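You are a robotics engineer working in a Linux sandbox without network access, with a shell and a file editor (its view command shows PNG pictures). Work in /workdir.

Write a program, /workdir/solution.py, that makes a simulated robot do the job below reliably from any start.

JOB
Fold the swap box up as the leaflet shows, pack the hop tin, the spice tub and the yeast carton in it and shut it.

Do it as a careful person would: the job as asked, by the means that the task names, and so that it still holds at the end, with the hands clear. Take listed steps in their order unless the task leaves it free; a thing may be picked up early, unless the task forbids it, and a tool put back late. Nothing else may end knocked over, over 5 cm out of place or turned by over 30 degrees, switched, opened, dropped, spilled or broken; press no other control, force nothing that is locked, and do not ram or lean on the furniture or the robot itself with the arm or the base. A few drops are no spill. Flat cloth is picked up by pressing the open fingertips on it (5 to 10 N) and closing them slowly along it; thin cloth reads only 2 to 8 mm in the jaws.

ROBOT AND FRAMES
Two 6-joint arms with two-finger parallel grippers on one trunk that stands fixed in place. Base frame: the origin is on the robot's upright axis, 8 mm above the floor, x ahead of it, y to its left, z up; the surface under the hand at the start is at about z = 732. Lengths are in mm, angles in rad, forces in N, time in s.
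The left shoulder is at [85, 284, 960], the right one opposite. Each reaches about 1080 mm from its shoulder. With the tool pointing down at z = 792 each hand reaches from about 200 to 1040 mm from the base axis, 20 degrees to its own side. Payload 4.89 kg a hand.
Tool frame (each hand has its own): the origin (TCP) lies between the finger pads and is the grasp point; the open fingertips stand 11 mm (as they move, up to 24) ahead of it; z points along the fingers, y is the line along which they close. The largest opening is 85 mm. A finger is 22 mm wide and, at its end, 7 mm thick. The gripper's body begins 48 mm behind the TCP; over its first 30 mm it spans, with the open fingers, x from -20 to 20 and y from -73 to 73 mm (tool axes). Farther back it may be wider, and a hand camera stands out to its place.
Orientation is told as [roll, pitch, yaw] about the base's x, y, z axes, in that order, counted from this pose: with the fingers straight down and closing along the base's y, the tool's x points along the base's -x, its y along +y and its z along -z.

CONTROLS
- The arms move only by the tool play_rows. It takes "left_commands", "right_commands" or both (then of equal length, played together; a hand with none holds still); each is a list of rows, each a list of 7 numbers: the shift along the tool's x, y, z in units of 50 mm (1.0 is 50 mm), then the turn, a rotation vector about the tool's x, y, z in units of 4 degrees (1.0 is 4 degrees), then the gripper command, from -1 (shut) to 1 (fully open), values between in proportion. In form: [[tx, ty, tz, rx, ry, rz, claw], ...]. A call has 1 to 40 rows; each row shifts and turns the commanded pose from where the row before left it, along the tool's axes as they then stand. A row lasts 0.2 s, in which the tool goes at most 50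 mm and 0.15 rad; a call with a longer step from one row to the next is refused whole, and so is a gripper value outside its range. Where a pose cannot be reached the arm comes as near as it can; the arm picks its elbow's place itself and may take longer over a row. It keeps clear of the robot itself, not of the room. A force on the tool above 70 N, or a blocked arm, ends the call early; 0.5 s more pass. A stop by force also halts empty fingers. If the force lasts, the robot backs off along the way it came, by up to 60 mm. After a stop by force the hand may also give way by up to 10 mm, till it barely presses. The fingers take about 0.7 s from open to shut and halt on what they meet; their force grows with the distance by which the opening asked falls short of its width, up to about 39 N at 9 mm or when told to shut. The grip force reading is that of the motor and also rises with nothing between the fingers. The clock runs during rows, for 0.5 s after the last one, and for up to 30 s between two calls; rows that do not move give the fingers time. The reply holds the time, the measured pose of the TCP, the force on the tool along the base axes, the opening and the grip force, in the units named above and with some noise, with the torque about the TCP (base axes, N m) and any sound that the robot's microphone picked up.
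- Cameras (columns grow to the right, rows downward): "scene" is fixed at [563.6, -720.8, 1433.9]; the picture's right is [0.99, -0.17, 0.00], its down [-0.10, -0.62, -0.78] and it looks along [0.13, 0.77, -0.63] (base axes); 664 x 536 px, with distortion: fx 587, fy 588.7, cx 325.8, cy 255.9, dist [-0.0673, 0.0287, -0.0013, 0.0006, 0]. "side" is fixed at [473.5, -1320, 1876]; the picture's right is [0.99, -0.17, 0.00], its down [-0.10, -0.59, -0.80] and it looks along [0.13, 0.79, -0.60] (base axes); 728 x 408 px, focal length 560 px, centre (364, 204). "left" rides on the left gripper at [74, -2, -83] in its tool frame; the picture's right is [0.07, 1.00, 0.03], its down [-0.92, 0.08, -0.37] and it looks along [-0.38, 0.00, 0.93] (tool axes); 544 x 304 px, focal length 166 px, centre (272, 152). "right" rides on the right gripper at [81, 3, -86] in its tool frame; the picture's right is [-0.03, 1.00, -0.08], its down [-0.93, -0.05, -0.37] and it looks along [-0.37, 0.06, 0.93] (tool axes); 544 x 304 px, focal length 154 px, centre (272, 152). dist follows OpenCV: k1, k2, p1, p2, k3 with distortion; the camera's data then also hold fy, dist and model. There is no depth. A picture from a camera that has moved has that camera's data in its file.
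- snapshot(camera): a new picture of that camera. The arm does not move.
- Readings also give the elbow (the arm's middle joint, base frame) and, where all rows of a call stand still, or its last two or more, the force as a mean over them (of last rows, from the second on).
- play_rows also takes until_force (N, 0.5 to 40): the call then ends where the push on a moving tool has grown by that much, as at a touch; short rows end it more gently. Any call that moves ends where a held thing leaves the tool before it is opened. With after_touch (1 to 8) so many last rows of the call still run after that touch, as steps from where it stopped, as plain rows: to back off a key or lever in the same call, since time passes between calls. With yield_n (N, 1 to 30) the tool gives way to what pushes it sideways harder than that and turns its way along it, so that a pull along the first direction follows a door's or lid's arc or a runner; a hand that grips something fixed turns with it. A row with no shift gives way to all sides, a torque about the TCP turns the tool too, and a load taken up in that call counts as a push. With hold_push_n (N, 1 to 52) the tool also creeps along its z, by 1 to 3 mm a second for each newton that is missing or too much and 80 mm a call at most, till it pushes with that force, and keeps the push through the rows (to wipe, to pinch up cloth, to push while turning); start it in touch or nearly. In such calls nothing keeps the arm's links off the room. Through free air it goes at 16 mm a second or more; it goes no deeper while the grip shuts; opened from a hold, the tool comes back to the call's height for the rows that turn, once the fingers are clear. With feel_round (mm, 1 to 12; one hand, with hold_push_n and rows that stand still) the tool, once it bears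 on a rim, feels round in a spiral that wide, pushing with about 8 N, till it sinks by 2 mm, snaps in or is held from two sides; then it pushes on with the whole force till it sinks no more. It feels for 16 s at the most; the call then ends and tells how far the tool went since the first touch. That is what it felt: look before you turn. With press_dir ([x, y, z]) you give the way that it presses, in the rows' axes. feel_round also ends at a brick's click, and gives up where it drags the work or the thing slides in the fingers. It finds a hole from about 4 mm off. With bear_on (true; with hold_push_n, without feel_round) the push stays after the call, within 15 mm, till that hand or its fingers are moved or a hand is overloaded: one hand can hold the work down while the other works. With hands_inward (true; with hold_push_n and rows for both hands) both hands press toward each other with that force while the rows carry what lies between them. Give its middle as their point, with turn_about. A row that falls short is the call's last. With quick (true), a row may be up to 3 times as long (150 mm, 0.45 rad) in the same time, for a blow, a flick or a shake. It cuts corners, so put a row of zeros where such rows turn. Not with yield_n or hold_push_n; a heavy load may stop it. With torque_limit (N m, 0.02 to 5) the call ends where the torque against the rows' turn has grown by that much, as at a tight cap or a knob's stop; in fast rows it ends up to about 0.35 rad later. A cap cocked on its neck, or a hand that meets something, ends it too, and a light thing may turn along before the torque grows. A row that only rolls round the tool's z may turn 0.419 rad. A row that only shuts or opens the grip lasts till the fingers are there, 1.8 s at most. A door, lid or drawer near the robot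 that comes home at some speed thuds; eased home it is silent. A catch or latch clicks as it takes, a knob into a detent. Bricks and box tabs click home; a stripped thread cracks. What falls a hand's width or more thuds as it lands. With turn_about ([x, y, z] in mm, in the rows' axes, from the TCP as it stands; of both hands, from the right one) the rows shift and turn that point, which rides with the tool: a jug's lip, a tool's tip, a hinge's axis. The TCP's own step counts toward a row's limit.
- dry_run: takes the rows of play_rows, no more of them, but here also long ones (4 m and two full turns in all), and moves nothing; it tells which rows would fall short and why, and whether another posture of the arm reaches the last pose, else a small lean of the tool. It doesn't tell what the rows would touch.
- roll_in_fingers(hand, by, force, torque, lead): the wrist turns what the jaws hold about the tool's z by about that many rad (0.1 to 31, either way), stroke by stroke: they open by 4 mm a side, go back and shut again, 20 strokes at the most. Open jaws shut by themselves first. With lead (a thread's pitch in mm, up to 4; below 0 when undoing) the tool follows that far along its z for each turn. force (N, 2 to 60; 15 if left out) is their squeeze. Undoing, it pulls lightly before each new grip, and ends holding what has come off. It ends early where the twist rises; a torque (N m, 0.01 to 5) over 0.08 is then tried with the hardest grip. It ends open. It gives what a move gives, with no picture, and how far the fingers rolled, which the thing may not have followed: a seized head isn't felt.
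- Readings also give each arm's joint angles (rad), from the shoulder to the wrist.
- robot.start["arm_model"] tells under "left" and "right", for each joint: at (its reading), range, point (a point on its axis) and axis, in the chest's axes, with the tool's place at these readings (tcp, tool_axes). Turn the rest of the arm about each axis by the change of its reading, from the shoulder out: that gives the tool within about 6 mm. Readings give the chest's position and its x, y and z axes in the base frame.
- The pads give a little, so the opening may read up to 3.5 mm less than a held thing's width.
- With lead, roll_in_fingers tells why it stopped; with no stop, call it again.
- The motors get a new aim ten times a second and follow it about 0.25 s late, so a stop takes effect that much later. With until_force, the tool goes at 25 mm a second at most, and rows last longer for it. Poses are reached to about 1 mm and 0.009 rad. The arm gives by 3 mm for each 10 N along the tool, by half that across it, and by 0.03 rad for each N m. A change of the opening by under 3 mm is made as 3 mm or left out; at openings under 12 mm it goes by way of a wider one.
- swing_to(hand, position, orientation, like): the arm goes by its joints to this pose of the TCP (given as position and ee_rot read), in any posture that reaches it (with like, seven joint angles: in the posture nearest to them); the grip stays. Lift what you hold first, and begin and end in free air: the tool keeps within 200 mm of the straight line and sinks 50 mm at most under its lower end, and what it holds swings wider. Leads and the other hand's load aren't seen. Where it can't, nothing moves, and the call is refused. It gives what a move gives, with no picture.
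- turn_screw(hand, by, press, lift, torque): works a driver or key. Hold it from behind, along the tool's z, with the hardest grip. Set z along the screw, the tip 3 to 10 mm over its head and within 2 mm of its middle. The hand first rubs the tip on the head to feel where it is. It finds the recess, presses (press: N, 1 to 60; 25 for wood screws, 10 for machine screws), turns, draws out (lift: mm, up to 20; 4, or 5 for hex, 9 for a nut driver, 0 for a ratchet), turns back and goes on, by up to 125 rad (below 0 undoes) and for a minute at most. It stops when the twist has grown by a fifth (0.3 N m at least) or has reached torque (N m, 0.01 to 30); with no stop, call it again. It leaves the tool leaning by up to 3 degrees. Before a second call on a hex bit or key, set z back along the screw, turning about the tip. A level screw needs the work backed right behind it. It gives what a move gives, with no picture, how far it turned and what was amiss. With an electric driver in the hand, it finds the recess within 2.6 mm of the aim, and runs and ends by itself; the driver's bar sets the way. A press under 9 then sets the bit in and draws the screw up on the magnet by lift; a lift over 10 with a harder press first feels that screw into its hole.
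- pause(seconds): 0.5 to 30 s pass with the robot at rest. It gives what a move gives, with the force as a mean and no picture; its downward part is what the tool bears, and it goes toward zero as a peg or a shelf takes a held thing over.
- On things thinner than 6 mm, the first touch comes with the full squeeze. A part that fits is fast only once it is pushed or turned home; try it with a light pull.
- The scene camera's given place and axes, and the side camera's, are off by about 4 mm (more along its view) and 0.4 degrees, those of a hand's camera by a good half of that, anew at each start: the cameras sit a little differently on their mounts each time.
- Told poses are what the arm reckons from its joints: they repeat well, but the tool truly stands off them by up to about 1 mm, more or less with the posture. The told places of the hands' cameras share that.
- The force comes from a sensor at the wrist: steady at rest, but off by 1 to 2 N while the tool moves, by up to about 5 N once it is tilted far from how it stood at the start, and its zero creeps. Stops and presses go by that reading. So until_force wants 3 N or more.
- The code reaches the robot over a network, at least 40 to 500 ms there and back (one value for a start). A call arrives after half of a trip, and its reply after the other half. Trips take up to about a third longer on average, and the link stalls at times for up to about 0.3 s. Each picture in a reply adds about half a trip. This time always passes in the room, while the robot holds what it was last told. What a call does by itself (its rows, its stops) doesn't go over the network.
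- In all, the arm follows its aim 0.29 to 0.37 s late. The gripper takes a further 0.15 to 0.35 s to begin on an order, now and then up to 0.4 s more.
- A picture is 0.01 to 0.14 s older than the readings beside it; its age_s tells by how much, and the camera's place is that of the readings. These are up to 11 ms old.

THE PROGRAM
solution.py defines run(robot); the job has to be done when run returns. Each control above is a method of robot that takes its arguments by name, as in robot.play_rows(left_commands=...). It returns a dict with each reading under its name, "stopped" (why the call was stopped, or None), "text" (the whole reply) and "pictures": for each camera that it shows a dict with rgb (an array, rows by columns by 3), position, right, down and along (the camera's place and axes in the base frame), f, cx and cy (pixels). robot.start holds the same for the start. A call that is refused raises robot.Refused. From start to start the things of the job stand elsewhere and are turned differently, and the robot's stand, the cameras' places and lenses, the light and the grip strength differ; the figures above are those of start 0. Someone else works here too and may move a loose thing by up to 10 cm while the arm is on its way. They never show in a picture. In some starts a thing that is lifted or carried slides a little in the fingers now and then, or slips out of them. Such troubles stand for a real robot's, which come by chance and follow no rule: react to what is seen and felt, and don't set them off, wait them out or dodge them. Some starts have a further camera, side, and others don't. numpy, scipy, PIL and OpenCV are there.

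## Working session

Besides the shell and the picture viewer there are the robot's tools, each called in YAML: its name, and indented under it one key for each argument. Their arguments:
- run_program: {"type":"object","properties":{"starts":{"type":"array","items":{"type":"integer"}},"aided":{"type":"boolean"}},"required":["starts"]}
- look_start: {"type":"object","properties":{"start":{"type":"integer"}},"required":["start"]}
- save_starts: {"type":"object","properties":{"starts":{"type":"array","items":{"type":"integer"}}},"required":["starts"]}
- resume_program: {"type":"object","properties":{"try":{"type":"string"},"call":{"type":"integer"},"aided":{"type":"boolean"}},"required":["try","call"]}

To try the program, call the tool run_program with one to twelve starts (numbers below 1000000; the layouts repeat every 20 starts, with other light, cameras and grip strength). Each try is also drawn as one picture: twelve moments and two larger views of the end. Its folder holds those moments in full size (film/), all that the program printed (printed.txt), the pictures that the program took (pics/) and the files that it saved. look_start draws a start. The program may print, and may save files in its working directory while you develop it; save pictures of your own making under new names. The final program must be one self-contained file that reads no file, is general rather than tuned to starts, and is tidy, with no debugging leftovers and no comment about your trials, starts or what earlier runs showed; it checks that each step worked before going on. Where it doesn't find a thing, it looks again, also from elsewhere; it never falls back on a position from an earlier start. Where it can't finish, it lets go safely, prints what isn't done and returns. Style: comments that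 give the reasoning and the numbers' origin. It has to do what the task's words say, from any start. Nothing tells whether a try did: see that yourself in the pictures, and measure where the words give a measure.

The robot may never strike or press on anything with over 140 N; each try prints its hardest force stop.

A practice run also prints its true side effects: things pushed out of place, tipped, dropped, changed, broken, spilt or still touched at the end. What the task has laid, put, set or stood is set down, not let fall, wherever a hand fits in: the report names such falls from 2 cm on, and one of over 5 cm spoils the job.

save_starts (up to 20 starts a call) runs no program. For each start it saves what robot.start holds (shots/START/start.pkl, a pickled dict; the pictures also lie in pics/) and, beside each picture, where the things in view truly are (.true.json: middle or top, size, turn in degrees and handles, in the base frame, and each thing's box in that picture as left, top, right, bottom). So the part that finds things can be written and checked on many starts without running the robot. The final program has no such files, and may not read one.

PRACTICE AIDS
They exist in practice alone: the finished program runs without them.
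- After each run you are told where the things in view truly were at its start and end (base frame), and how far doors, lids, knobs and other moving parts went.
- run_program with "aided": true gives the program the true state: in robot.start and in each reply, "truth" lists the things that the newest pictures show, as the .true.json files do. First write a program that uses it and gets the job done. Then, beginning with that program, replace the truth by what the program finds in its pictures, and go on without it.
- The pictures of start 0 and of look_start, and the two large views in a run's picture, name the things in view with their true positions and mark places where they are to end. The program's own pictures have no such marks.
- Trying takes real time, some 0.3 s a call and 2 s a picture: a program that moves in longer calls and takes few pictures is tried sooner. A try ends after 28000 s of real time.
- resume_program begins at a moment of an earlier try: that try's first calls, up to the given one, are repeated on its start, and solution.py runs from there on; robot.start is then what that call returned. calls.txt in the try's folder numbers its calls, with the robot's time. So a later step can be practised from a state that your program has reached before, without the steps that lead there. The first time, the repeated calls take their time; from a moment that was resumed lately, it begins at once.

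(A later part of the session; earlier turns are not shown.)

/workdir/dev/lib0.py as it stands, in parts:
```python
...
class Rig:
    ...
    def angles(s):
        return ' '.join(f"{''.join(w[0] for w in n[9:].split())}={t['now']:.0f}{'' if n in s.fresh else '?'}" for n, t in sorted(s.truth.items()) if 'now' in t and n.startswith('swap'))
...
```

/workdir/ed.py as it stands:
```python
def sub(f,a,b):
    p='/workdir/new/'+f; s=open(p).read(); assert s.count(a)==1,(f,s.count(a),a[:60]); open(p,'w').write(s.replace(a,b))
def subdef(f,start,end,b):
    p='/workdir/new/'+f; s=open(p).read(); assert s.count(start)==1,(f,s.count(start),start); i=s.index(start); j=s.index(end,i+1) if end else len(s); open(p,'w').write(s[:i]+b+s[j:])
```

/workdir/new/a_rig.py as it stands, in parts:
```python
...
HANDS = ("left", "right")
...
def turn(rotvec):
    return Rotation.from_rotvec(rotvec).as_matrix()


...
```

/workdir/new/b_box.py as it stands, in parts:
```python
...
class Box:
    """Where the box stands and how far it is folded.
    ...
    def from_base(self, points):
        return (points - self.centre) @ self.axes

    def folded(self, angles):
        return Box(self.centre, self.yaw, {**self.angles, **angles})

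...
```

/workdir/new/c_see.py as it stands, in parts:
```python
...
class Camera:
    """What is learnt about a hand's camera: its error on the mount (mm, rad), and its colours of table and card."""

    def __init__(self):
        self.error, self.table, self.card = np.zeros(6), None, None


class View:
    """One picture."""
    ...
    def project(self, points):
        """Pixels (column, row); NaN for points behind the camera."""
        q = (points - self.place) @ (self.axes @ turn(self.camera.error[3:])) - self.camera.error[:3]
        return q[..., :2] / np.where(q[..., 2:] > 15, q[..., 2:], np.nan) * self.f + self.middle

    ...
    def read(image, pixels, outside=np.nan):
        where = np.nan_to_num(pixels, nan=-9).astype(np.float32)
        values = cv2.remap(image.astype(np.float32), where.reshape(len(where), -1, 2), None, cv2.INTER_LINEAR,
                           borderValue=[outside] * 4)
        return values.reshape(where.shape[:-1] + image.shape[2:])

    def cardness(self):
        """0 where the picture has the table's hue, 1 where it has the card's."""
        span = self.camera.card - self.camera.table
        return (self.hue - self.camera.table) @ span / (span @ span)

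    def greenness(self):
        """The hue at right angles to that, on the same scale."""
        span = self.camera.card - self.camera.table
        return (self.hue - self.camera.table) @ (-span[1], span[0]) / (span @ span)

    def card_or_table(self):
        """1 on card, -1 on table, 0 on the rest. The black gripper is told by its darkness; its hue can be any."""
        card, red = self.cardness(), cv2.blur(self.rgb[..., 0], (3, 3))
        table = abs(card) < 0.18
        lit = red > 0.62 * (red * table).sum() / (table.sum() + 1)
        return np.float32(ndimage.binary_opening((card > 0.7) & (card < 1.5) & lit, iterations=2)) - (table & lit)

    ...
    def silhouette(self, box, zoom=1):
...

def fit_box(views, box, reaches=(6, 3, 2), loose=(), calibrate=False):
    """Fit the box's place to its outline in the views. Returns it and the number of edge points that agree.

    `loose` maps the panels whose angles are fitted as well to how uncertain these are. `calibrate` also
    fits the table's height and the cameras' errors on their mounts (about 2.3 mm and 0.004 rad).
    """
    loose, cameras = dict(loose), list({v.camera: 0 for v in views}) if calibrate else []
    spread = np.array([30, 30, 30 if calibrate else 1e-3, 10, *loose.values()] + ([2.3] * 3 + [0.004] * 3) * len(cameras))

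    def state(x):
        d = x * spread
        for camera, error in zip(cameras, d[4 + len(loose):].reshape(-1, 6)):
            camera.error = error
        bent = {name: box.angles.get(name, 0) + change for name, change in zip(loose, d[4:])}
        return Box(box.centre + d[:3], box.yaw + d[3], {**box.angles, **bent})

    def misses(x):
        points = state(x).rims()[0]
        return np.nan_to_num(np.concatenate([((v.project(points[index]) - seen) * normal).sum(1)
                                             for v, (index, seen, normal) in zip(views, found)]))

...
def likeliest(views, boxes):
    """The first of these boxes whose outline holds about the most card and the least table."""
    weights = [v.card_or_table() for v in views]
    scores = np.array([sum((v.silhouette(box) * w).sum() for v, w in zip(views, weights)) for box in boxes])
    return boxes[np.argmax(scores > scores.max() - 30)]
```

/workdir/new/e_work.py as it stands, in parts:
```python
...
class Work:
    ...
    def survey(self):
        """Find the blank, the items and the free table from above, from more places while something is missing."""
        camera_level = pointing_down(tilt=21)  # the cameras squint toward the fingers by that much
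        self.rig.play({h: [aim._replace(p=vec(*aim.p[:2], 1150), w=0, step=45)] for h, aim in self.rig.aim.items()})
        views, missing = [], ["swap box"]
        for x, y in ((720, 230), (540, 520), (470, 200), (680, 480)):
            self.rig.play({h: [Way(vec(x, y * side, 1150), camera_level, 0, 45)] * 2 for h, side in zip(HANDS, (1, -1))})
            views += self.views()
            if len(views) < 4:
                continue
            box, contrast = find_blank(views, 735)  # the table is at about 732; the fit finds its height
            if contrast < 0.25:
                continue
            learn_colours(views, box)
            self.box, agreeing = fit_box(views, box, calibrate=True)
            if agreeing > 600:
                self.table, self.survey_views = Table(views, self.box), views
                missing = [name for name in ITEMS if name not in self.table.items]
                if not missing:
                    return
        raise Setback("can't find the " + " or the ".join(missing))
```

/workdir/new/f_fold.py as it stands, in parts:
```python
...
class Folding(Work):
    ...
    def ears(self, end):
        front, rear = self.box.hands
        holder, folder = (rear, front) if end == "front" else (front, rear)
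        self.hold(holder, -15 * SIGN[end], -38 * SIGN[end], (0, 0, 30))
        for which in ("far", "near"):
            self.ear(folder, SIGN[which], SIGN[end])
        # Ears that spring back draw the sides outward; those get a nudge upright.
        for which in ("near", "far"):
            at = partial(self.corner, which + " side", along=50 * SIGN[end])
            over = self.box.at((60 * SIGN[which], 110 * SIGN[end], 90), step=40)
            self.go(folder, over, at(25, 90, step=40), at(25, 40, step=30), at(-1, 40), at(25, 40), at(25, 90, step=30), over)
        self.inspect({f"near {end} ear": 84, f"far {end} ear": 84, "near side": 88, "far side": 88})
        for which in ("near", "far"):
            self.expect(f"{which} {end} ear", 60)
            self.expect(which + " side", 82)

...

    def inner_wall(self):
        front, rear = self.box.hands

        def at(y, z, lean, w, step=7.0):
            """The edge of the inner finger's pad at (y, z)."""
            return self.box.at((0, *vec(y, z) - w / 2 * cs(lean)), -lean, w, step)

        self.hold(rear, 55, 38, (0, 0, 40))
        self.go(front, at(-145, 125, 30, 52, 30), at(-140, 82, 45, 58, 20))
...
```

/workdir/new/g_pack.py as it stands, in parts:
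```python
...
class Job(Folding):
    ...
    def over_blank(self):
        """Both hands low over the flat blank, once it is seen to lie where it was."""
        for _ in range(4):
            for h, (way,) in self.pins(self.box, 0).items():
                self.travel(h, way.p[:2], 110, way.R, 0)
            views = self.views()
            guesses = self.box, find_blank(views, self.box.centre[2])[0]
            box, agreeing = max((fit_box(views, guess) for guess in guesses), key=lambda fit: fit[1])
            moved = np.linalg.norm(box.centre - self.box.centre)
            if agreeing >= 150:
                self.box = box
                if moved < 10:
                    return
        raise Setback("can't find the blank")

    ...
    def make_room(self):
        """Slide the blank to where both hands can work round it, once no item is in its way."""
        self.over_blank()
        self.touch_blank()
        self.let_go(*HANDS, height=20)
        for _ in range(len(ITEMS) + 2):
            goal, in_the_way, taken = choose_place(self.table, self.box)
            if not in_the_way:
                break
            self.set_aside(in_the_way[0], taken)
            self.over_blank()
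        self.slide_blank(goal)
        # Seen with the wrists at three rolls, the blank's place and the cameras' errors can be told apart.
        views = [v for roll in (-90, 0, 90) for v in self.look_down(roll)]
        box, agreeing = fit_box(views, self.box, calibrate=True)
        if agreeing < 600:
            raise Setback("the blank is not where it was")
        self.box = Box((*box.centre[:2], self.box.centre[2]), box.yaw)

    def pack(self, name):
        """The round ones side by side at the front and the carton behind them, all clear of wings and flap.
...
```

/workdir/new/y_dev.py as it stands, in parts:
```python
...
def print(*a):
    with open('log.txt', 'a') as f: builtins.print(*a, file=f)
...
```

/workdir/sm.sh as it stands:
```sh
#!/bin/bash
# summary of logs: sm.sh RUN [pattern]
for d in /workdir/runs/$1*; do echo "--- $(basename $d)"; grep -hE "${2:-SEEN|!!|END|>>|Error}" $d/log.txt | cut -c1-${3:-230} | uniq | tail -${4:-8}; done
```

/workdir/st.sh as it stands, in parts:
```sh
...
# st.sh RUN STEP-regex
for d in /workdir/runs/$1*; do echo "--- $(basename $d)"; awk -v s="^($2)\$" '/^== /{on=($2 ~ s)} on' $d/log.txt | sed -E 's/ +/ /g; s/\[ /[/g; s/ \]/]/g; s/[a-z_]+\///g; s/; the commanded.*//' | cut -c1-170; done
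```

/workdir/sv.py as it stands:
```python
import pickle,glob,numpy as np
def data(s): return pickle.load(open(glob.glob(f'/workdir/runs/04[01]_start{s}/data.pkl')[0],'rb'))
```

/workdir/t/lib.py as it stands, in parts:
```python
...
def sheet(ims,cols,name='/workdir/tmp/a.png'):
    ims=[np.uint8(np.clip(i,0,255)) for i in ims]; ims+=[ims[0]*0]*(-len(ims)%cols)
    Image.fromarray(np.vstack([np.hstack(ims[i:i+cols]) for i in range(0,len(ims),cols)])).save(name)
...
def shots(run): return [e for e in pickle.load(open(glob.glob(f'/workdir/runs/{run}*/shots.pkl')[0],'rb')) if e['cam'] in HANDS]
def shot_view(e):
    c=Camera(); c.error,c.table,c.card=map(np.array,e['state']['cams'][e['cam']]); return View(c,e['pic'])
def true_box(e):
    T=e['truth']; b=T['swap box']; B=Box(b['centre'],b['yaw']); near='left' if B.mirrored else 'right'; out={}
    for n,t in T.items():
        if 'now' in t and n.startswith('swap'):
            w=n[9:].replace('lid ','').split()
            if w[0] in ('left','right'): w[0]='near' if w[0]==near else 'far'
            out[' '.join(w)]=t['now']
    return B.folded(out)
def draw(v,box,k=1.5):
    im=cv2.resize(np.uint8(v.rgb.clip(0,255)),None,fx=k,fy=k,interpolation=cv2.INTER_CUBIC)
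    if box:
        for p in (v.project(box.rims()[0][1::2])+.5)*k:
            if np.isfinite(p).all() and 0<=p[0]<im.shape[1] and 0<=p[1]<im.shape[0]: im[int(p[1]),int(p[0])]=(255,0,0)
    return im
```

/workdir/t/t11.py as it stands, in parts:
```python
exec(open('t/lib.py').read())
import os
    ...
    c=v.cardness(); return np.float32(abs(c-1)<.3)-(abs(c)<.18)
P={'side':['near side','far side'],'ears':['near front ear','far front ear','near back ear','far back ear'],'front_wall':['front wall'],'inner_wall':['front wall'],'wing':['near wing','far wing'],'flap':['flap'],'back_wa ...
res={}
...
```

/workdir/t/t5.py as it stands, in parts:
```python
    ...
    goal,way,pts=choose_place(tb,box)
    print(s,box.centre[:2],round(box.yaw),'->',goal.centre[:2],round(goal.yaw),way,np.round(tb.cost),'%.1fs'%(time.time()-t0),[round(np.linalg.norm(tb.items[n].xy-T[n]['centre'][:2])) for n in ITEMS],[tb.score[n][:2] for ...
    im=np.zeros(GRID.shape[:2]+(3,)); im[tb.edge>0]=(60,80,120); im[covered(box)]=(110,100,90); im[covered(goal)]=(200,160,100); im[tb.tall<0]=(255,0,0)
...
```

```bash
cd /workdir; ./sm.sh 049 '!!|END|>> [^h]|Error|Not done' 210 7
```

```text
--- 049_start62
!! SETBACK the far side stands at 82 degrees
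!! SETBACK the far front ear stands at 38 degrees
!! SETBACK the far front ear stands at 32 degrees
!! SETBACK the far front ear stands at 38 degrees
!! SETBACK the far front ear stands at 37 degrees
Not done: fold in the front ears, fold in the back ears, fold up the front wall, roll the inner wall over, fold up the near wing, fold up the far wing, fold up the flap, fold up the back wall, pack the hop tin,
END t=507 real=689 bw=0 fbe=-26 ffe=86 fs=91 fwg=0 f=0 fw=0 iw=-0 l=-0 nbe=-25 nfe=89 ns=87 nwg=0 wt=0 hop [148. 563.   9.] t0 spi [-181. -227.    9.] t0 yea [189. 377.   9.] t0
--- 049_start63
   >> stopped in row 4 (right hand): the held thing left the tool; the commanded pose is now the measured one
END t=730 real=1024 bw=88 fbe=90 ffe=90 fs=90 fwg=95 f=85 fw=90 iw=86 l=95 nbe=90 nfe=90 ns=90 nwg=95 wt=94 hop [-39. -11.  12.] t0 spi [ 39. -11.  12.] t0 yea [-2. 46. 12.] t0
--- 049_start68
!! SETBACK the far side stands at 80 degrees
!! SETBACK the far front ear stands at 37 degrees
!! SETBACK the far front ear stands at 25 degrees
!! SETBACK the far front ear stands at 32 degrees
!! SETBACK the far front ear stands at 25 degrees
Not done: fold in the front ears, fold in the back ears, fold up the front wall, roll the inner wall over, fold up the near wing, fold up the far wing, fold up the flap, fold up the back wall, pack the hop tin,
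END t=469 real=723 bw=0 fbe=-26 ffe=85 fs=91 fwg=0 f=0 fw=-0 iw=-0 l=-0 nbe=-36 nfe=90 ns=86 nwg=0 wt=0 hop [ -36. -395.   10.] t0 spi [104. 512.   9.] t0 yea [ -14. -314.    9.] t0
--- 049_start70
!! SETBACK can't find the hop tin
   >> stopped in row 5 (left hand): the held thing left the tool; the commanded pose is now the measured one
END t=714 real=1011 bw=88 fbe=90 ffe=90 fs=90 fwg=95 f=85 fw=90 iw=85 l=95 nbe=90 nfe=90 ns=90 nwg=95 wt=95 hop [-40.  -9.  12.] t0 spi [41. -8. 12.] t0 yea [-3. 44. 11.] t0
--- 049_start71
   >> stopped in row 6 (right hand): the held thing left the tool; the commanded pose is now the measured one
   >> stopped in row 5 (left hand): the held thing left the tool; the commanded pose is now the measured one
END t=780 real=1072 bw=88 fbe=90 ffe=90 fs=90 fwg=94 f=85 fw=90 iw=85 l=95 nbe=90 nfe=90 ns=90 nwg=96 wt=95 hop [-40.  -9.  12.] t0 spi [41. -9. 12.] t0 yea [ 2. 45. 12.] t0
--- 049_start72
!! SETBACK the yeast carton is not in the fingers
   >> stopped in row 5 (right hand): the held thing left the tool; the commanded pose is now the measured one
END t=798 real=1111 bw=88 fbe=90 ffe=90 fs=90 fwg=94 f=85 fw=90 iw=85 l=95 nbe=90 nfe=90 ns=90 nwg=95 wt=94 hop [-39. -11.  12.] t0 spi [43. -9. 13.] t0 yea [ 2. 46. 11.] t0
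--- 049_start73
   >> stopped in row 4 (right hand): the held thing left the tool; the commanded pose is now the measured one
END t=650 real=974 bw=88 fbe=90 ffe=90 fs=90 fwg=94 f=85 fw=90 iw=85 l=95 nbe=90 nfe=90 ns=90 nwg=95 wt=94 hop [-37.  -9.  12.] t0 spi [ 42. -10.  13.] t0 yea [ 3. 43. 11.] t0
--- 049_start74
!! SETBACK the far side stands at 82 degrees
   >> stopped in row 3 (left hand): the held thing left the tool; the commanded pose is now the measured one
   >> stopped in row 4 (right hand): the held thing left the tool; the commanded pose is now the measured one
END t=731 real=1031 bw=88 fbe=90 ffe=90 fs=90 fwg=95 f=85 fw=90 iw=84 l=95 nbe=90 nfe=90 ns=90 nwg=95 wt=95 hop [-38.  -9.  12.] t0 spi [42. -8. 12.] t0 yea [ 3. 44. 12.] t0
--- 049_start75
   >> stopped in row 4 (right hand): the held thing left the tool; the commanded pose is now the measured one
END t=665 real=918 bw=88 fbe=90 ffe=90 fs=90 fwg=93 f=85 fw=90 iw=84 l=95 nbe=90 nfe=90 ns=90 nwg=94 wt=95 hop [-39. -12.  13.] t0 spi [ 39. -10.  13.] t0 yea [-1. 44. 11.] t0
--- 049_start76
   >> stopped in row 4 (right hand): the held thing left the tool; the commanded pose is now the measured one
END t=662 real=948 bw=88 fbe=90 ffe=90 fs=90 fwg=95 f=85 fw=90 iw=85 l=95 nbe=90 nfe=90 ns=90 nwg=95 wt=95 hop [-39.  -9.  12.] t0 spi [42. -8. 12.] t0 yea [-1. 47. 12.] t0
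--- 049_start77
!! SETBACK the far side stands at 82 degrees
!! SETBACK the far front ear stands at 32 degrees
!! SETBACK the far front ear stands at 43 degrees
!! SETBACK the far front ear stands at 37 degrees
Not done: fold in the front ears, fold in the back ears, fold up the front wall, roll the inner wall over, fold up the near wing, fold up the far wing, fold up the flap, fold up the back wall, pack the hop tin,
END t=425 real=629 bw=0 fbe=-30 ffe=86 fs=92 fwg=0 f=0 fw=-0 iw=-0 l=-0 nbe=-28 nfe=89 ns=86 nwg=0 wt=0 hop [ 88. 425.  10.] t0 spi [ 107. -280.   10.] t0 yea [ 226. -206.    8.] t0
--- 049_start78
   >> stopped in row 8 (left hand): the held thing left the tool; the commanded pose is now the measured one
!! SETBACK stopped in row 8 (left hand): the held thing left the tool; the commanded pose is now the measured one
   >> stopped in row 4 (left hand): the held thing left the tool; the commanded pose is now the measured one
END t=675 real=947 bw=88 fbe=90 ffe=90 fs=90 fwg=94 f=85 fw=90 iw=85 l=95 nbe=90 nfe=90 ns=90 nwg=95 wt=94 hop [-41.  -9.  12.] t0 spi [ 39. -11.  12.] t0 yea [-1. 46. 11.] t0
```

```bash
cd /workdir; grep -h SEEN runs/049_start{62,68,77}/log.txt | cut -c1-150 | head -20; cat > t/t10.py <<'EOF'
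exec(open('t/lib.py').read())
ims=[]
for r in ('049_start62','049_start68'):
    S=[e for e in shots(r) if 'ears/inspect' in e['where']][:2]
    V=[shot_view(e) for e in S]; T=true_box(S[-1])
    for v in V: ims.append(draw(v,T,2)[150:550,350:750])
    v=V[HANDS.index(T.hands[0])]
    ims.append(cv2.resize(np.dstack([128+120*v.card_or_table()]*3),None,fx=2,fy=2)[150:550,350:750])
    G=Box(*S[0]['state']['box']).folded({'near front ear':84,'far front ear':84,'near side':88,'far side':88})
    print([(a,int(sum((v.silhouette(G.folded({'far front ear':a}))*v.card_or_table()).sum() for v in V))) for a in range(-24,112,12)])
sheet(ims,3)
EOF
python3 t/t10.py
```

```text
  SEEN 369 [1.3 0.8 0.8 0.2] ns 85/89 nfe -28/-25 nbe -26/-25
  SEEN 375 [-2.3  0.9  0.8  0.7] fs 82/87 ffe -19/-15 fbe -16/-15
  SEEN 390 [-2.3  1.2  0.8 -0. ] fs 85/91 ffe -34/-26 fbe -26/-26
  SEEN 346 [-2.   1.1  0.8  0.2] ns 87/87 nfe 84/87 fs 86/91 ffe 38/83
  SEEN 325 [-2.7  1.2  0.8  0.2] ns 88/88 nfe 84/88 fs 86/91 ffe 32/86
  SEEN 309 [-2.1  0.8  0.8  0.5] ns 88/87 nfe 84/88 fs 87/91 ffe 38/86
  SEEN 293 [-1.6  1.2  0.8  0.4] ns 87/87 nfe 84/89 fs 87/91 ffe 37/86
  SEEN 335 [5.2 0.3 0.7 0.5] ns 80/90 nfe -36/-28 nbe -27/-28
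  SEEN 355 [4.4 0.4 0.7 0.7] ns 84/94 nfe -48/-36 nbe -43/-36
  SEEN 301 [-0.1  0.1  0.7  0.5] ns 89/94 nfe -47/-36 fs 80/85 ffe -13/-12 fbe -13/-12
  SEEN 309 [-2.   0.2  0.7  0.2] nfe -44/-36 fs 84/90 ffe -35/-26 fbe -31/-26
  SEEN 302 [-3.4  0.6  0.7  0. ] ns 86/87 nfe 84/87 fs 82/91 ffe 37/83 fbe -31/-26
  SEEN 301 [-4.2  0.8  0.7 -0. ] ns 86/86 nfe 84/90 fs 82/91 ffe 25/85 fbe -30/-26
  SEEN 301 [-3.4  0.3  0.7 -0.2] ns 86/86 nfe 84/90 fs 82/91 ffe 32/85 fbe -30/-26
  SEEN 305 [-3.7  0.6  0.7 -0.4] ns 86/86 nfe 84/90 fs 82/91 ffe 25/85 fbe -30/-26
  SEEN 365 [ 1.9  1.   1.  -0. ] ns 85/90 nfe -33/-28 nbe -29/-28
  SEEN 365 [-3.   1.3  1.  -0.7] fs 82/87 ffe -22/-16 fbe -17/-16
  SEEN 344 [-3.   0.9  1.  -0.1] fs 86/92 ffe -38/-30 fbe -32/-30
  SEEN 342 [-2.6  1.7  1.   0.1] ns 87/86 nfe 84/86 fs 86/92 ffe 32/83
  SEEN 337 [-2.6  1.1  1.   0.1] ns 87/86 nfe 84/88 fs 87/92 ffe 43/85
[(-24, 39514), (-12, 39664), (0, 40013), (12, 40263), (24, 40320), (36, 40291), (48, 40285), (60, 40285), (72, 40285), (84, 40285), (96, 40285), (108, 40285)]
[(-24, 42312), (-12, 42533), (0, 42994), (12, 43322), (24, 43408), (36, 43380), (48, 43358), (60, 43364), (72, 43365), (84, 43365), (96, 43365), (108, 43365)]
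```

View /workdir/tmp/a.png

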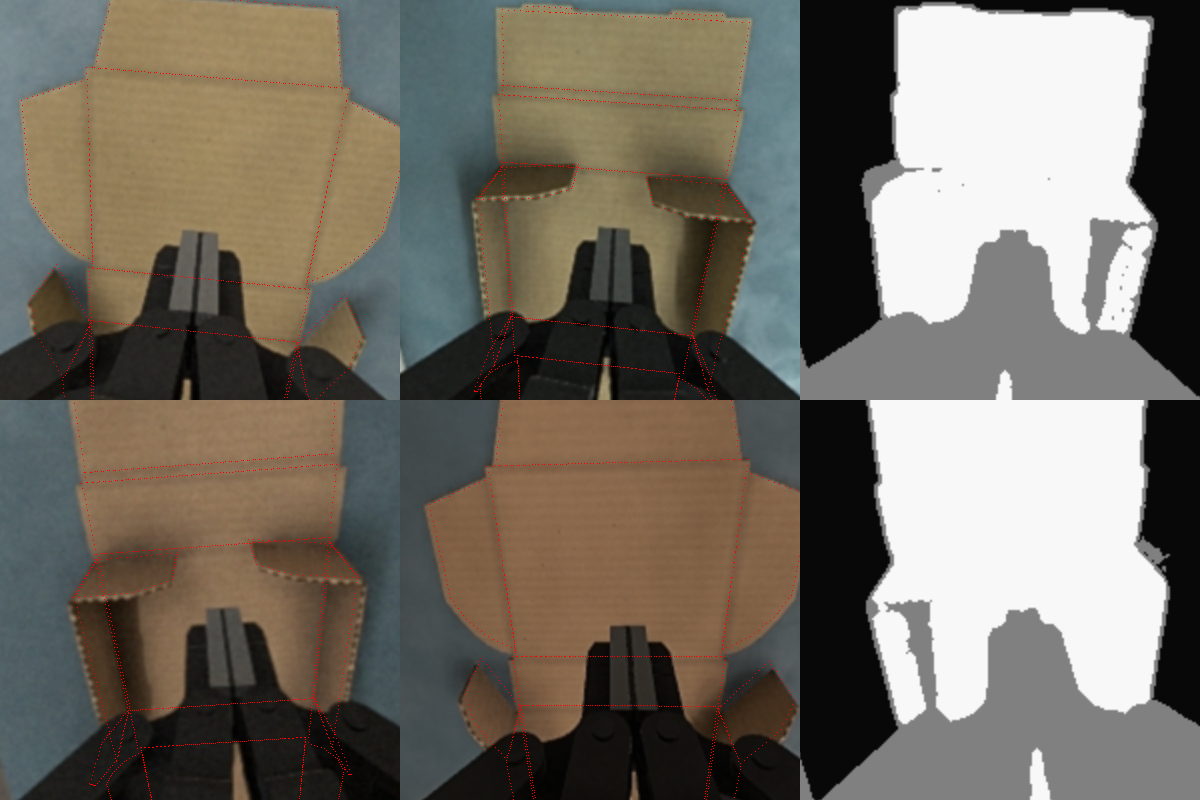

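```bash
cd /workdir; cat > /tmp/e.py <<'EOF'
exec(open('/workdir/ed.py').read())
sub('c_see.py','''    """What is learnt about a hand's camera: its error on the mount (mm, rad), and its colours of table and card."""

    def __init__(self):
        self.error, self.table, self.card = np.zeros(6), None, None
''','''    """What is learnt about a hand's camera."""

    def __init__(self):
        self.error = np.zeros(7)  # shift (mm) and turn (rad) on its mount; pixels by which blur widens the card
        self.table = self.card = None  # their hues
''')
sub('c_see.py','turn(self.camera.error[3:])','turn(self.camera.error[3:6])')
sub('c_see.py','loose=(), calibrate=False):','loose=(), calibrate=False, height_within=0.001):')
sub('c_see.py','''    fits the table's height and the cameras' errors on their mounts (about 2.3 mm and 0.004 rad).
''','''    fits the cameras' errors (on their mounts about 2.3 mm and 0.004 rad).
''')
sub('c_see.py','''    spread = np.array([30, 30, 30 if calibrate else 1e-3, 10, *loose.values()] + ([2.3] * 3 + [0.004] * 3) * len(cameras))
''','''    spread = np.array([30, 30, height_within, 10, *loose.values()] + ([2.3] * 3 + [0.004] * 3 + [0.5]) * len(cameras))
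''')
sub('c_see.py','reshape(-1, 6)','reshape(-1, 7)')
sub('c_see.py','''* normal).sum(1)
''','''* normal).sum(1) + v.camera.error[6]
''')
sub('c_see.py','''    return boxes[np.argmax(scores > scores.max() - 30)]''','''    return boxes[np.argmax(scores > scores.max() - 130)]  # an ear, the smallest panel, covers some 500 pixels''')
sub('e_work.py','fit_box(views, box, calibrate=True)','fit_box(views, box, calibrate=True, height_within=30)')
EOF
python3 /tmp/e.py; sed -i "s/return View(c,e\['pic'\])/c.error=np.r_[c.error,0][:7]; return View(c,e['pic'])/" t/lib.py
cat > t/t12.py <<'EOF'
exec(open('t/lib.py').read())
from multiprocessing import Pool
def one(r):
    A=shots(r[5:]); out=[]
    S=[e for e in A if e['where'].endswith('make_room/look_down')][-6:]
    cams={h:shot_view([e for e in S if e['cam']==h][0]).camera for h in HANDS}
    V=[View(cams[e['cam']],e['pic']) for e in S]; T=true_box(S[-1]); G=Box(*S[0]['state']['box'])
    b,n=fit_box(V,G,calibrate=True); z=G.centre[2]
    line=f"{r[-2:]} n={n} bloom {[round(c.error[6],2) for c in cams.values()]} cz {[round(c.error[2],1) for c in cams.values()]} cal {b.from_base(T.centre)}"
    I=[e for e in A if 'inspect' in e['where']]; E={'old':[],'new':[]}
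    for a,c in list(zip(I[::2],I[1::2])):
        k=a['where'].split('/inspect')[0].split('/')[-1]
        if k not in ('side','ears','wing','inner_wall','shut'): continue
        T=true_box(c); G=Box((*T.centre[:2],z),T.yaw,{n:x for n,x in T.angles.items() if abs(x)>2})
        for tag,V in (('old',[shot_view(a),shot_view(c)]),('new',[View(cams[e['cam']],e['pic']) for e in (a,c)])):
            f,n=fit_box(V,G,(6,3,2),{n:3 for n in G.angles})
            E[tag].append([*f.from_base(T.centre)[:2],*[f.angles.get(n,0)-G.angles.get(n,0) for n in ('near side','far side','near wing','far wing')],n])
    for tag,e in E.items():
        e=np.array(e); line+=f"\n     {tag} worst {e[abs(e).argmax(0),range(7)][:6]} minagree {e[:,6].min():.0f}"
    return line.replace('np.float64','')
if __name__=='__main__':
    for l in Pool(2).imap(one,sorted(glob.glob('runs/049*'))): print(l,flush=True)
EOF
OMP_NUM_THREADS=1 timeout 560 python3 t/t12.py
```

```text
62 n=1433 bloom [(0.52), (0.2)] cz [(4.1), (1.7)] cal [0.2 1.3 0.8]
     old worst [-2.3  1.2 -5.1 -5.4  0.   0. ] minagree 281
     new worst [-1.1  1.4  1.2 -1.6  0.   0. ] minagree 415
63 n=1382 bloom [(0.46), (0.56)] cz [(-5.2), (0.6)] cal [-0.3  0.4  0.6]
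     old worst [-1.2  0.7 -1.7  0.7  1.9  0.5] minagree 346
     new worst [-0.9 -1.2 -1.2  1.2  1.3  1.1] minagree 304
68 n=1351 bloom [(0.07), (0.2)] cz [(5.9), (7.8)] cal [0.7 0.7 0.7]
     old worst [ 5.2  0.7 -9.5 -9.4  0.   0. ] minagree 280
     new worst [ 1.7  0.7 -2.7  1.8  0.   0. ] minagree 437
70 n=1473 bloom [(0.46), (0.11)] cz [(4.2), (-2.4)] cal [-0.   0.7  1.1]
     old worst [ 1.  -1.4 -3.1 -1.2 -1.8  0.2] minagree 294
     new worst [-1.3 -1.1 -1.7 -0.7  0.3  1.3] minagree 304
71 n=1384 bloom [(0.52), (0.17)] cz [(1.6), (4.7)] cal [0.  0.2 1.3]
     old worst [-2.2 -1.9 -4.2 -4.9 -3.5 -0.3] minagree 241
     new worst [-1.1 -1.6 -1.5 -1.4 -0.3  1.4] minagree 289
72 n=1367 bloom [(0.36), (0.56)] cz [(1.5), (1.7)] cal [-1.5  1.1  1.2]
     old worst [ 1.1 -0.8 -4.6 -2.  -1.7 -2.2] minagree 231
     new worst [-1.7 -1.2 -1.8  1.6  1.4  0.5] minagree 276
73 n=1399 bloom [(0.39), (0.92)] cz [(2.1), (1.5)] cal [0.1 1.1 0.7]
     old worst [ 2.3  1.4 -5.  -2.7 -2.5 -3.1] minagree 250
     new worst [ 1.7  1.8 -2.1  1.7  2.1  1.5] minagree 321
74 n=1326 bloom [(0.42), (0.55)] cz [(2.6), (3.6)] cal [-0.5  0.5  1.3]
     old worst [-2.6 -1.7 -3.1 -5.1 -3.3 -2.3] minagree 267
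     new worst [-1.1 -1.5  1.7  1.1 -1.3  0.5] minagree 320
75 n=1176 bloom [(0.6), (0.22)] cz [(-0.8), (4.2)] cal [0.7 0.5 0.5]
     old worst [-1.2  0.9 -1.7 -2.6  0.7 -1.6] minagree 283
     new worst [-0.6 -1.8  1.1 -1.1  1.5  1. ] minagree 298
76 n=1357 bloom [(0.03), (0.27)] cz [(1.6), (2.1)] cal [0.6 0.5 1. ]
     old worst [ 2.3 -1.7 -4.4 -3.3 -1.1 -1.9] minagree 235
     new worst [ 1.4 -1.1 -1.9  1.7  1.1 -0.5] minagree 302
77 n=1403 bloom [(0.35), (0.7)] cz [(1.6), (2.7)] cal [0.4 0.6 1. ]
     old worst [ 2.7  1.6 -6.2 -4.4  0.   0. ] minagree 274
     new worst [ 1.1  1.6 -2.3  1.9  0.   0. ] minagree 439
78 n=1399 bloom [(0.43), (0.39)] cz [(-1.7), (1.6)] cal [0.3 0.4 1.2]
     old worst [ 1.9  0.6 -1.8  0.9 -1.2  1.7] minagree 305
     new worst [ 1.8 -1.4  1.1 -1.1 -0.3  2. ] minagree 300
```

```bash
cd /workdir; python3 - <<'EOF'
exec(open('/workdir/ed.py').read())
sub('g_pack.py','''        self.box = Box((*box.centre[:2], self.box.centre[2]), box.yaw)

    def pack''','''        self.box = box

    def pack''')
EOF
f() { grep -B$2 -A$3 -m1 '!! SETBACK' runs/049_start$1/log.txt | sed -E 's/ +/ /g; s/\[ /[/g; s/ \]/]/g; s/[a-z_]+\///g; s/; the commanded.*//' | cut -c1-130; echo; }; f 72 13 22; f 78 12 20; grep -m3 -E '^==' runs/049_start70/log.txt
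```

```text
#270 681s travel K [263.3 498.2 294.] [-0.3 0.3 -0.5] w64.0/0
#271 683s travel K [263.3 498.2 294.] [-0.2 0.5 -0.4] w64.0/0
#272 685s travel F [121.7 -253.6 46.3] [-0.1 -0.1 -0.9] w85.3/0
#273 686s travel F [121.6 -253.8 46.4] [-0.1 -0.1 -0.5] w85.3/0
#274 688s hover F [121.6 -253.8 46.4] [0.2 0.4 0.] w85.3/0
#276 690s hover F [121.6 -253.8 46.4] [-0.1 0.2 0.] w85.3/0
#278 692s pick F [119.9 -255.4 33.1] [-0.1 0.6 0.] w68.0/0
#279 694s pick F [119.8 -255.2 10.5] [0. 0.1 0.3] w68.0/0
#280 695s pick F [119.9 -255.2 8.9] [-0.5 0.1 -0.6] w47.2/0
#281 697s pick F [119.9 -255.2 8.4] [0. 0.2 -0.9] w44.0/0
#282 698s pick F [119.7 -255.2 8.8] [-0.2 0.1 -0.6] w41.3/0
#283 700s pick F [119.7 -255.2 8.8] [-0.4 0.3 -0.2] w40.5/6
#284 702s pick F [119.8 -255.3 39.2] [0.3 0.1 -1.] w40.5/6
!! SETBACK the yeast carton is not in the fingers
pack the yeast carton: the yeast carton is not in the fingers
#285 704s back_off F [119.4 -255. 150.3] [0.2 0.5 -0.7] w40.5/6 K [263.3 498.2 294.] [-0.8 0.3 -0.4] w64.0/0
== 14 pack the yeast carton #285 t=704
#286 705s travel K [263.3 498.2 294.] [-0.4 0.2 -0.2] w64.0/0
#287 706s travel K [263.3 498.2 294.] [-0.3 0.2 -0.6] w64.0/0
 >> heard: thud
#288 708s travel F [119.5 -255.2 47.] [0.1 0.6 0.2] w85.3/0
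#289 710s travel F [119.6 -255.2 47.2] [0.2 0.6 -0.2] w85.3/0
#290 711s hover F [119.6 -255.2 47.1] [-0.3 -0.3 0.3] w85.3/0
#292 713s hover F [119.6 -255.2 47.1] [-0.1 -0.2 -0.1] w85.3/0
#294 715s pick F [117.3 -254.3 31.9] [-0.5 -0.5 0.] w67.2/0
#295 717s pick F [116.8 -253.7 9.9] [-0.2 -0.8 0.5] w67.2/0
#296 719s pick F [116.9 -254. 8.1] [-0.1 -0.4 -0.5] w46.4/0
#297 720s pick F [116.9 -254. 7.6] [-0.2 -0.2 -0.1] w43.2/0
#298 722s pick F [117.2 -254. 8.3] [-0.2 0.1 -0.8] w40.8/0
#299 724s pick F [117.2 -254. 8.4] [-0.1 -0.3 0.2] w40.0/10
#300 726s pick F [117.3 -253.9 38.8] [-0.7 -0.3 -0.8] w40.0/9
#301 730s travel F [-0.1 44.5 89.3] [-0.4 -0.3 -0.9] w40.0/10
#302 732s travel F [-0.3 44.2 41.6] [-0.5 -0.5 -0.1] w40.0/10
#303 734s set_down F [-0.2 44.2 11.3] [-0.4 0.1 0.5] w40.5/10
#304 736s set_down F [-0.2 44.2 12.6] [-0.5 -0.6 0.] w48.9/0
#305 738s let_go F [0.1 43.9 80.] [0.1 -0.2 -0.8] w48.9/0

#228 539s travel K [49. 468. 217.9] [-0.2 -0.1 -0.8] w85.1/0
#229 542s travel K [48.7 469.4 49.3] [0.3 0.4 0.1] w85.1/0
#230 543s hover K [48.7 469.4 49.4] [0.1 0.5 -0.2] w85.1/0
#232 544s hover K [48.7 469.4 49.4] [0.3 0. 0.1] w85.1/0
#234 546s pick K [44.8 472.4 32.2] [-0.1 -0.4 -0.2] w72.0/0
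#235 549s pick K [45.6 473. 10.2] [-0.7 -0.8 0.2] w72.0/0
#236 550s pick K [45.4 473.2 8.4] [-0.2 -0.5 -0.7] w51.5/2
#237 552s pick K [45.5 473.1 9.] [-0.1 -0.4 -0.5] w51.5/16
#238 554s pick K [45.8 472.8 38.3] [-0.1 -0.8 -0.9] w51.5/16
 >> heard: thud
 >> stopped in row 8 (left hand): the held thing left the tool
#239 556s travel K [46.3 431.2 214.1] [0. -0.3 -0.4] w48.3/0
!! SETBACK stopped in row 8 (left hand): the held thing left the tool
pack the spice tub: stopped in row 8 (left hand): the held thing left the tool
#240 557s back_off K [46.3 431. 214.1] [-0.2 -0.7 -0.1] w48.3/0 F [-21.9 -436.5 293.6] [0.7 0.4 -0.1]
== 13 pack the spice tub #240 t=557
#241 558s travel F [-21.9 -436.5 293.6] [0.5 0.4 -0.3]
#242 560s travel F [-21.9 -436.5 293.6] [0.4 0.5 -0.2]
#243 562s travel K [46. 430.7 46.5] [-0.3 0.1 -0.6] w85.1/0
#244 563s travel K [46.1 430.7 46.5] [0.1 0.3 -0.6] w85.1/0
#245 564s hover K [46.1 430.7 46.5] [0. -0.3 0.1] w85.1/0
#247 566s travel F [-21.9 -436.5 293.6] [0.9 0.7 0.2]
#248 567s travel F [-21.9 -436.5 293.6] [0.7 0.5 0.1]
#249 568s travel K [36.7 476.9 46.4] [-0.2 -0.8 -0.1] w85.1/0
#250 569s travel K [36.6 476.9 46.5] [0. -0.8 -0.2] w85.1/0
#251 570s hover K [36.6 476.9 46.5] [-0.2 0. 0.] w85.1/0
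#253 572s hover K [36.6 476.9 46.5] [0.1 0.3 0.1] w85.1/0
#255 573s pick K [36.4 476.9 33.] [-0. -0.6 0.2] w72.5/0
#256 575s pick K [36.3 477. 10.9] [0.2 -0.2 0.6] w72.5/0
#257 576s pick K [36.3 477.1 9.1] [-0.3 0.6 0.5] w51.3/0
#258 578s pick K [36.3 477.2 9.1] [-0.6 0.6 0.2] w50.8/16
#259 580s pick K [36.6 477. 39.1] [-0.5 0. -1.1] w50.8/16
#260 586s travel K [39.9 -11.3 214.7] [-0.9 0.2 0.2] w50.8/16

== 0 find the box and the items #0 t=0
== 0 find the box and the items #14 t=21
== 1 make room round the blank #27 t=37
```

```bash
cd /workdir; cat > t/t10.py <<'EOF'
exec(open('t/lib.py').read())
ims=[]
for r in ('049_start63','049_start70','049_start73','049_start78','048_start87'):
    e=[e for e in shots(r) if e['where'].endswith('pack')][-1]
    v=shot_view(e); c,g=v.cardness(),v.greenness()
    crop=lambda a: cv2.resize(np.float32(a)[70:230,160:384],None,fx=1.3,fy=1.3)
    ims+=[crop(v.rgb),crop(np.dstack([128+(c-1)*300]*3)),crop(np.dstack([128+g*1000]*3))]
sheet(ims,3)
EOF
python3 t/t10.py
```

```text
(no output)
```

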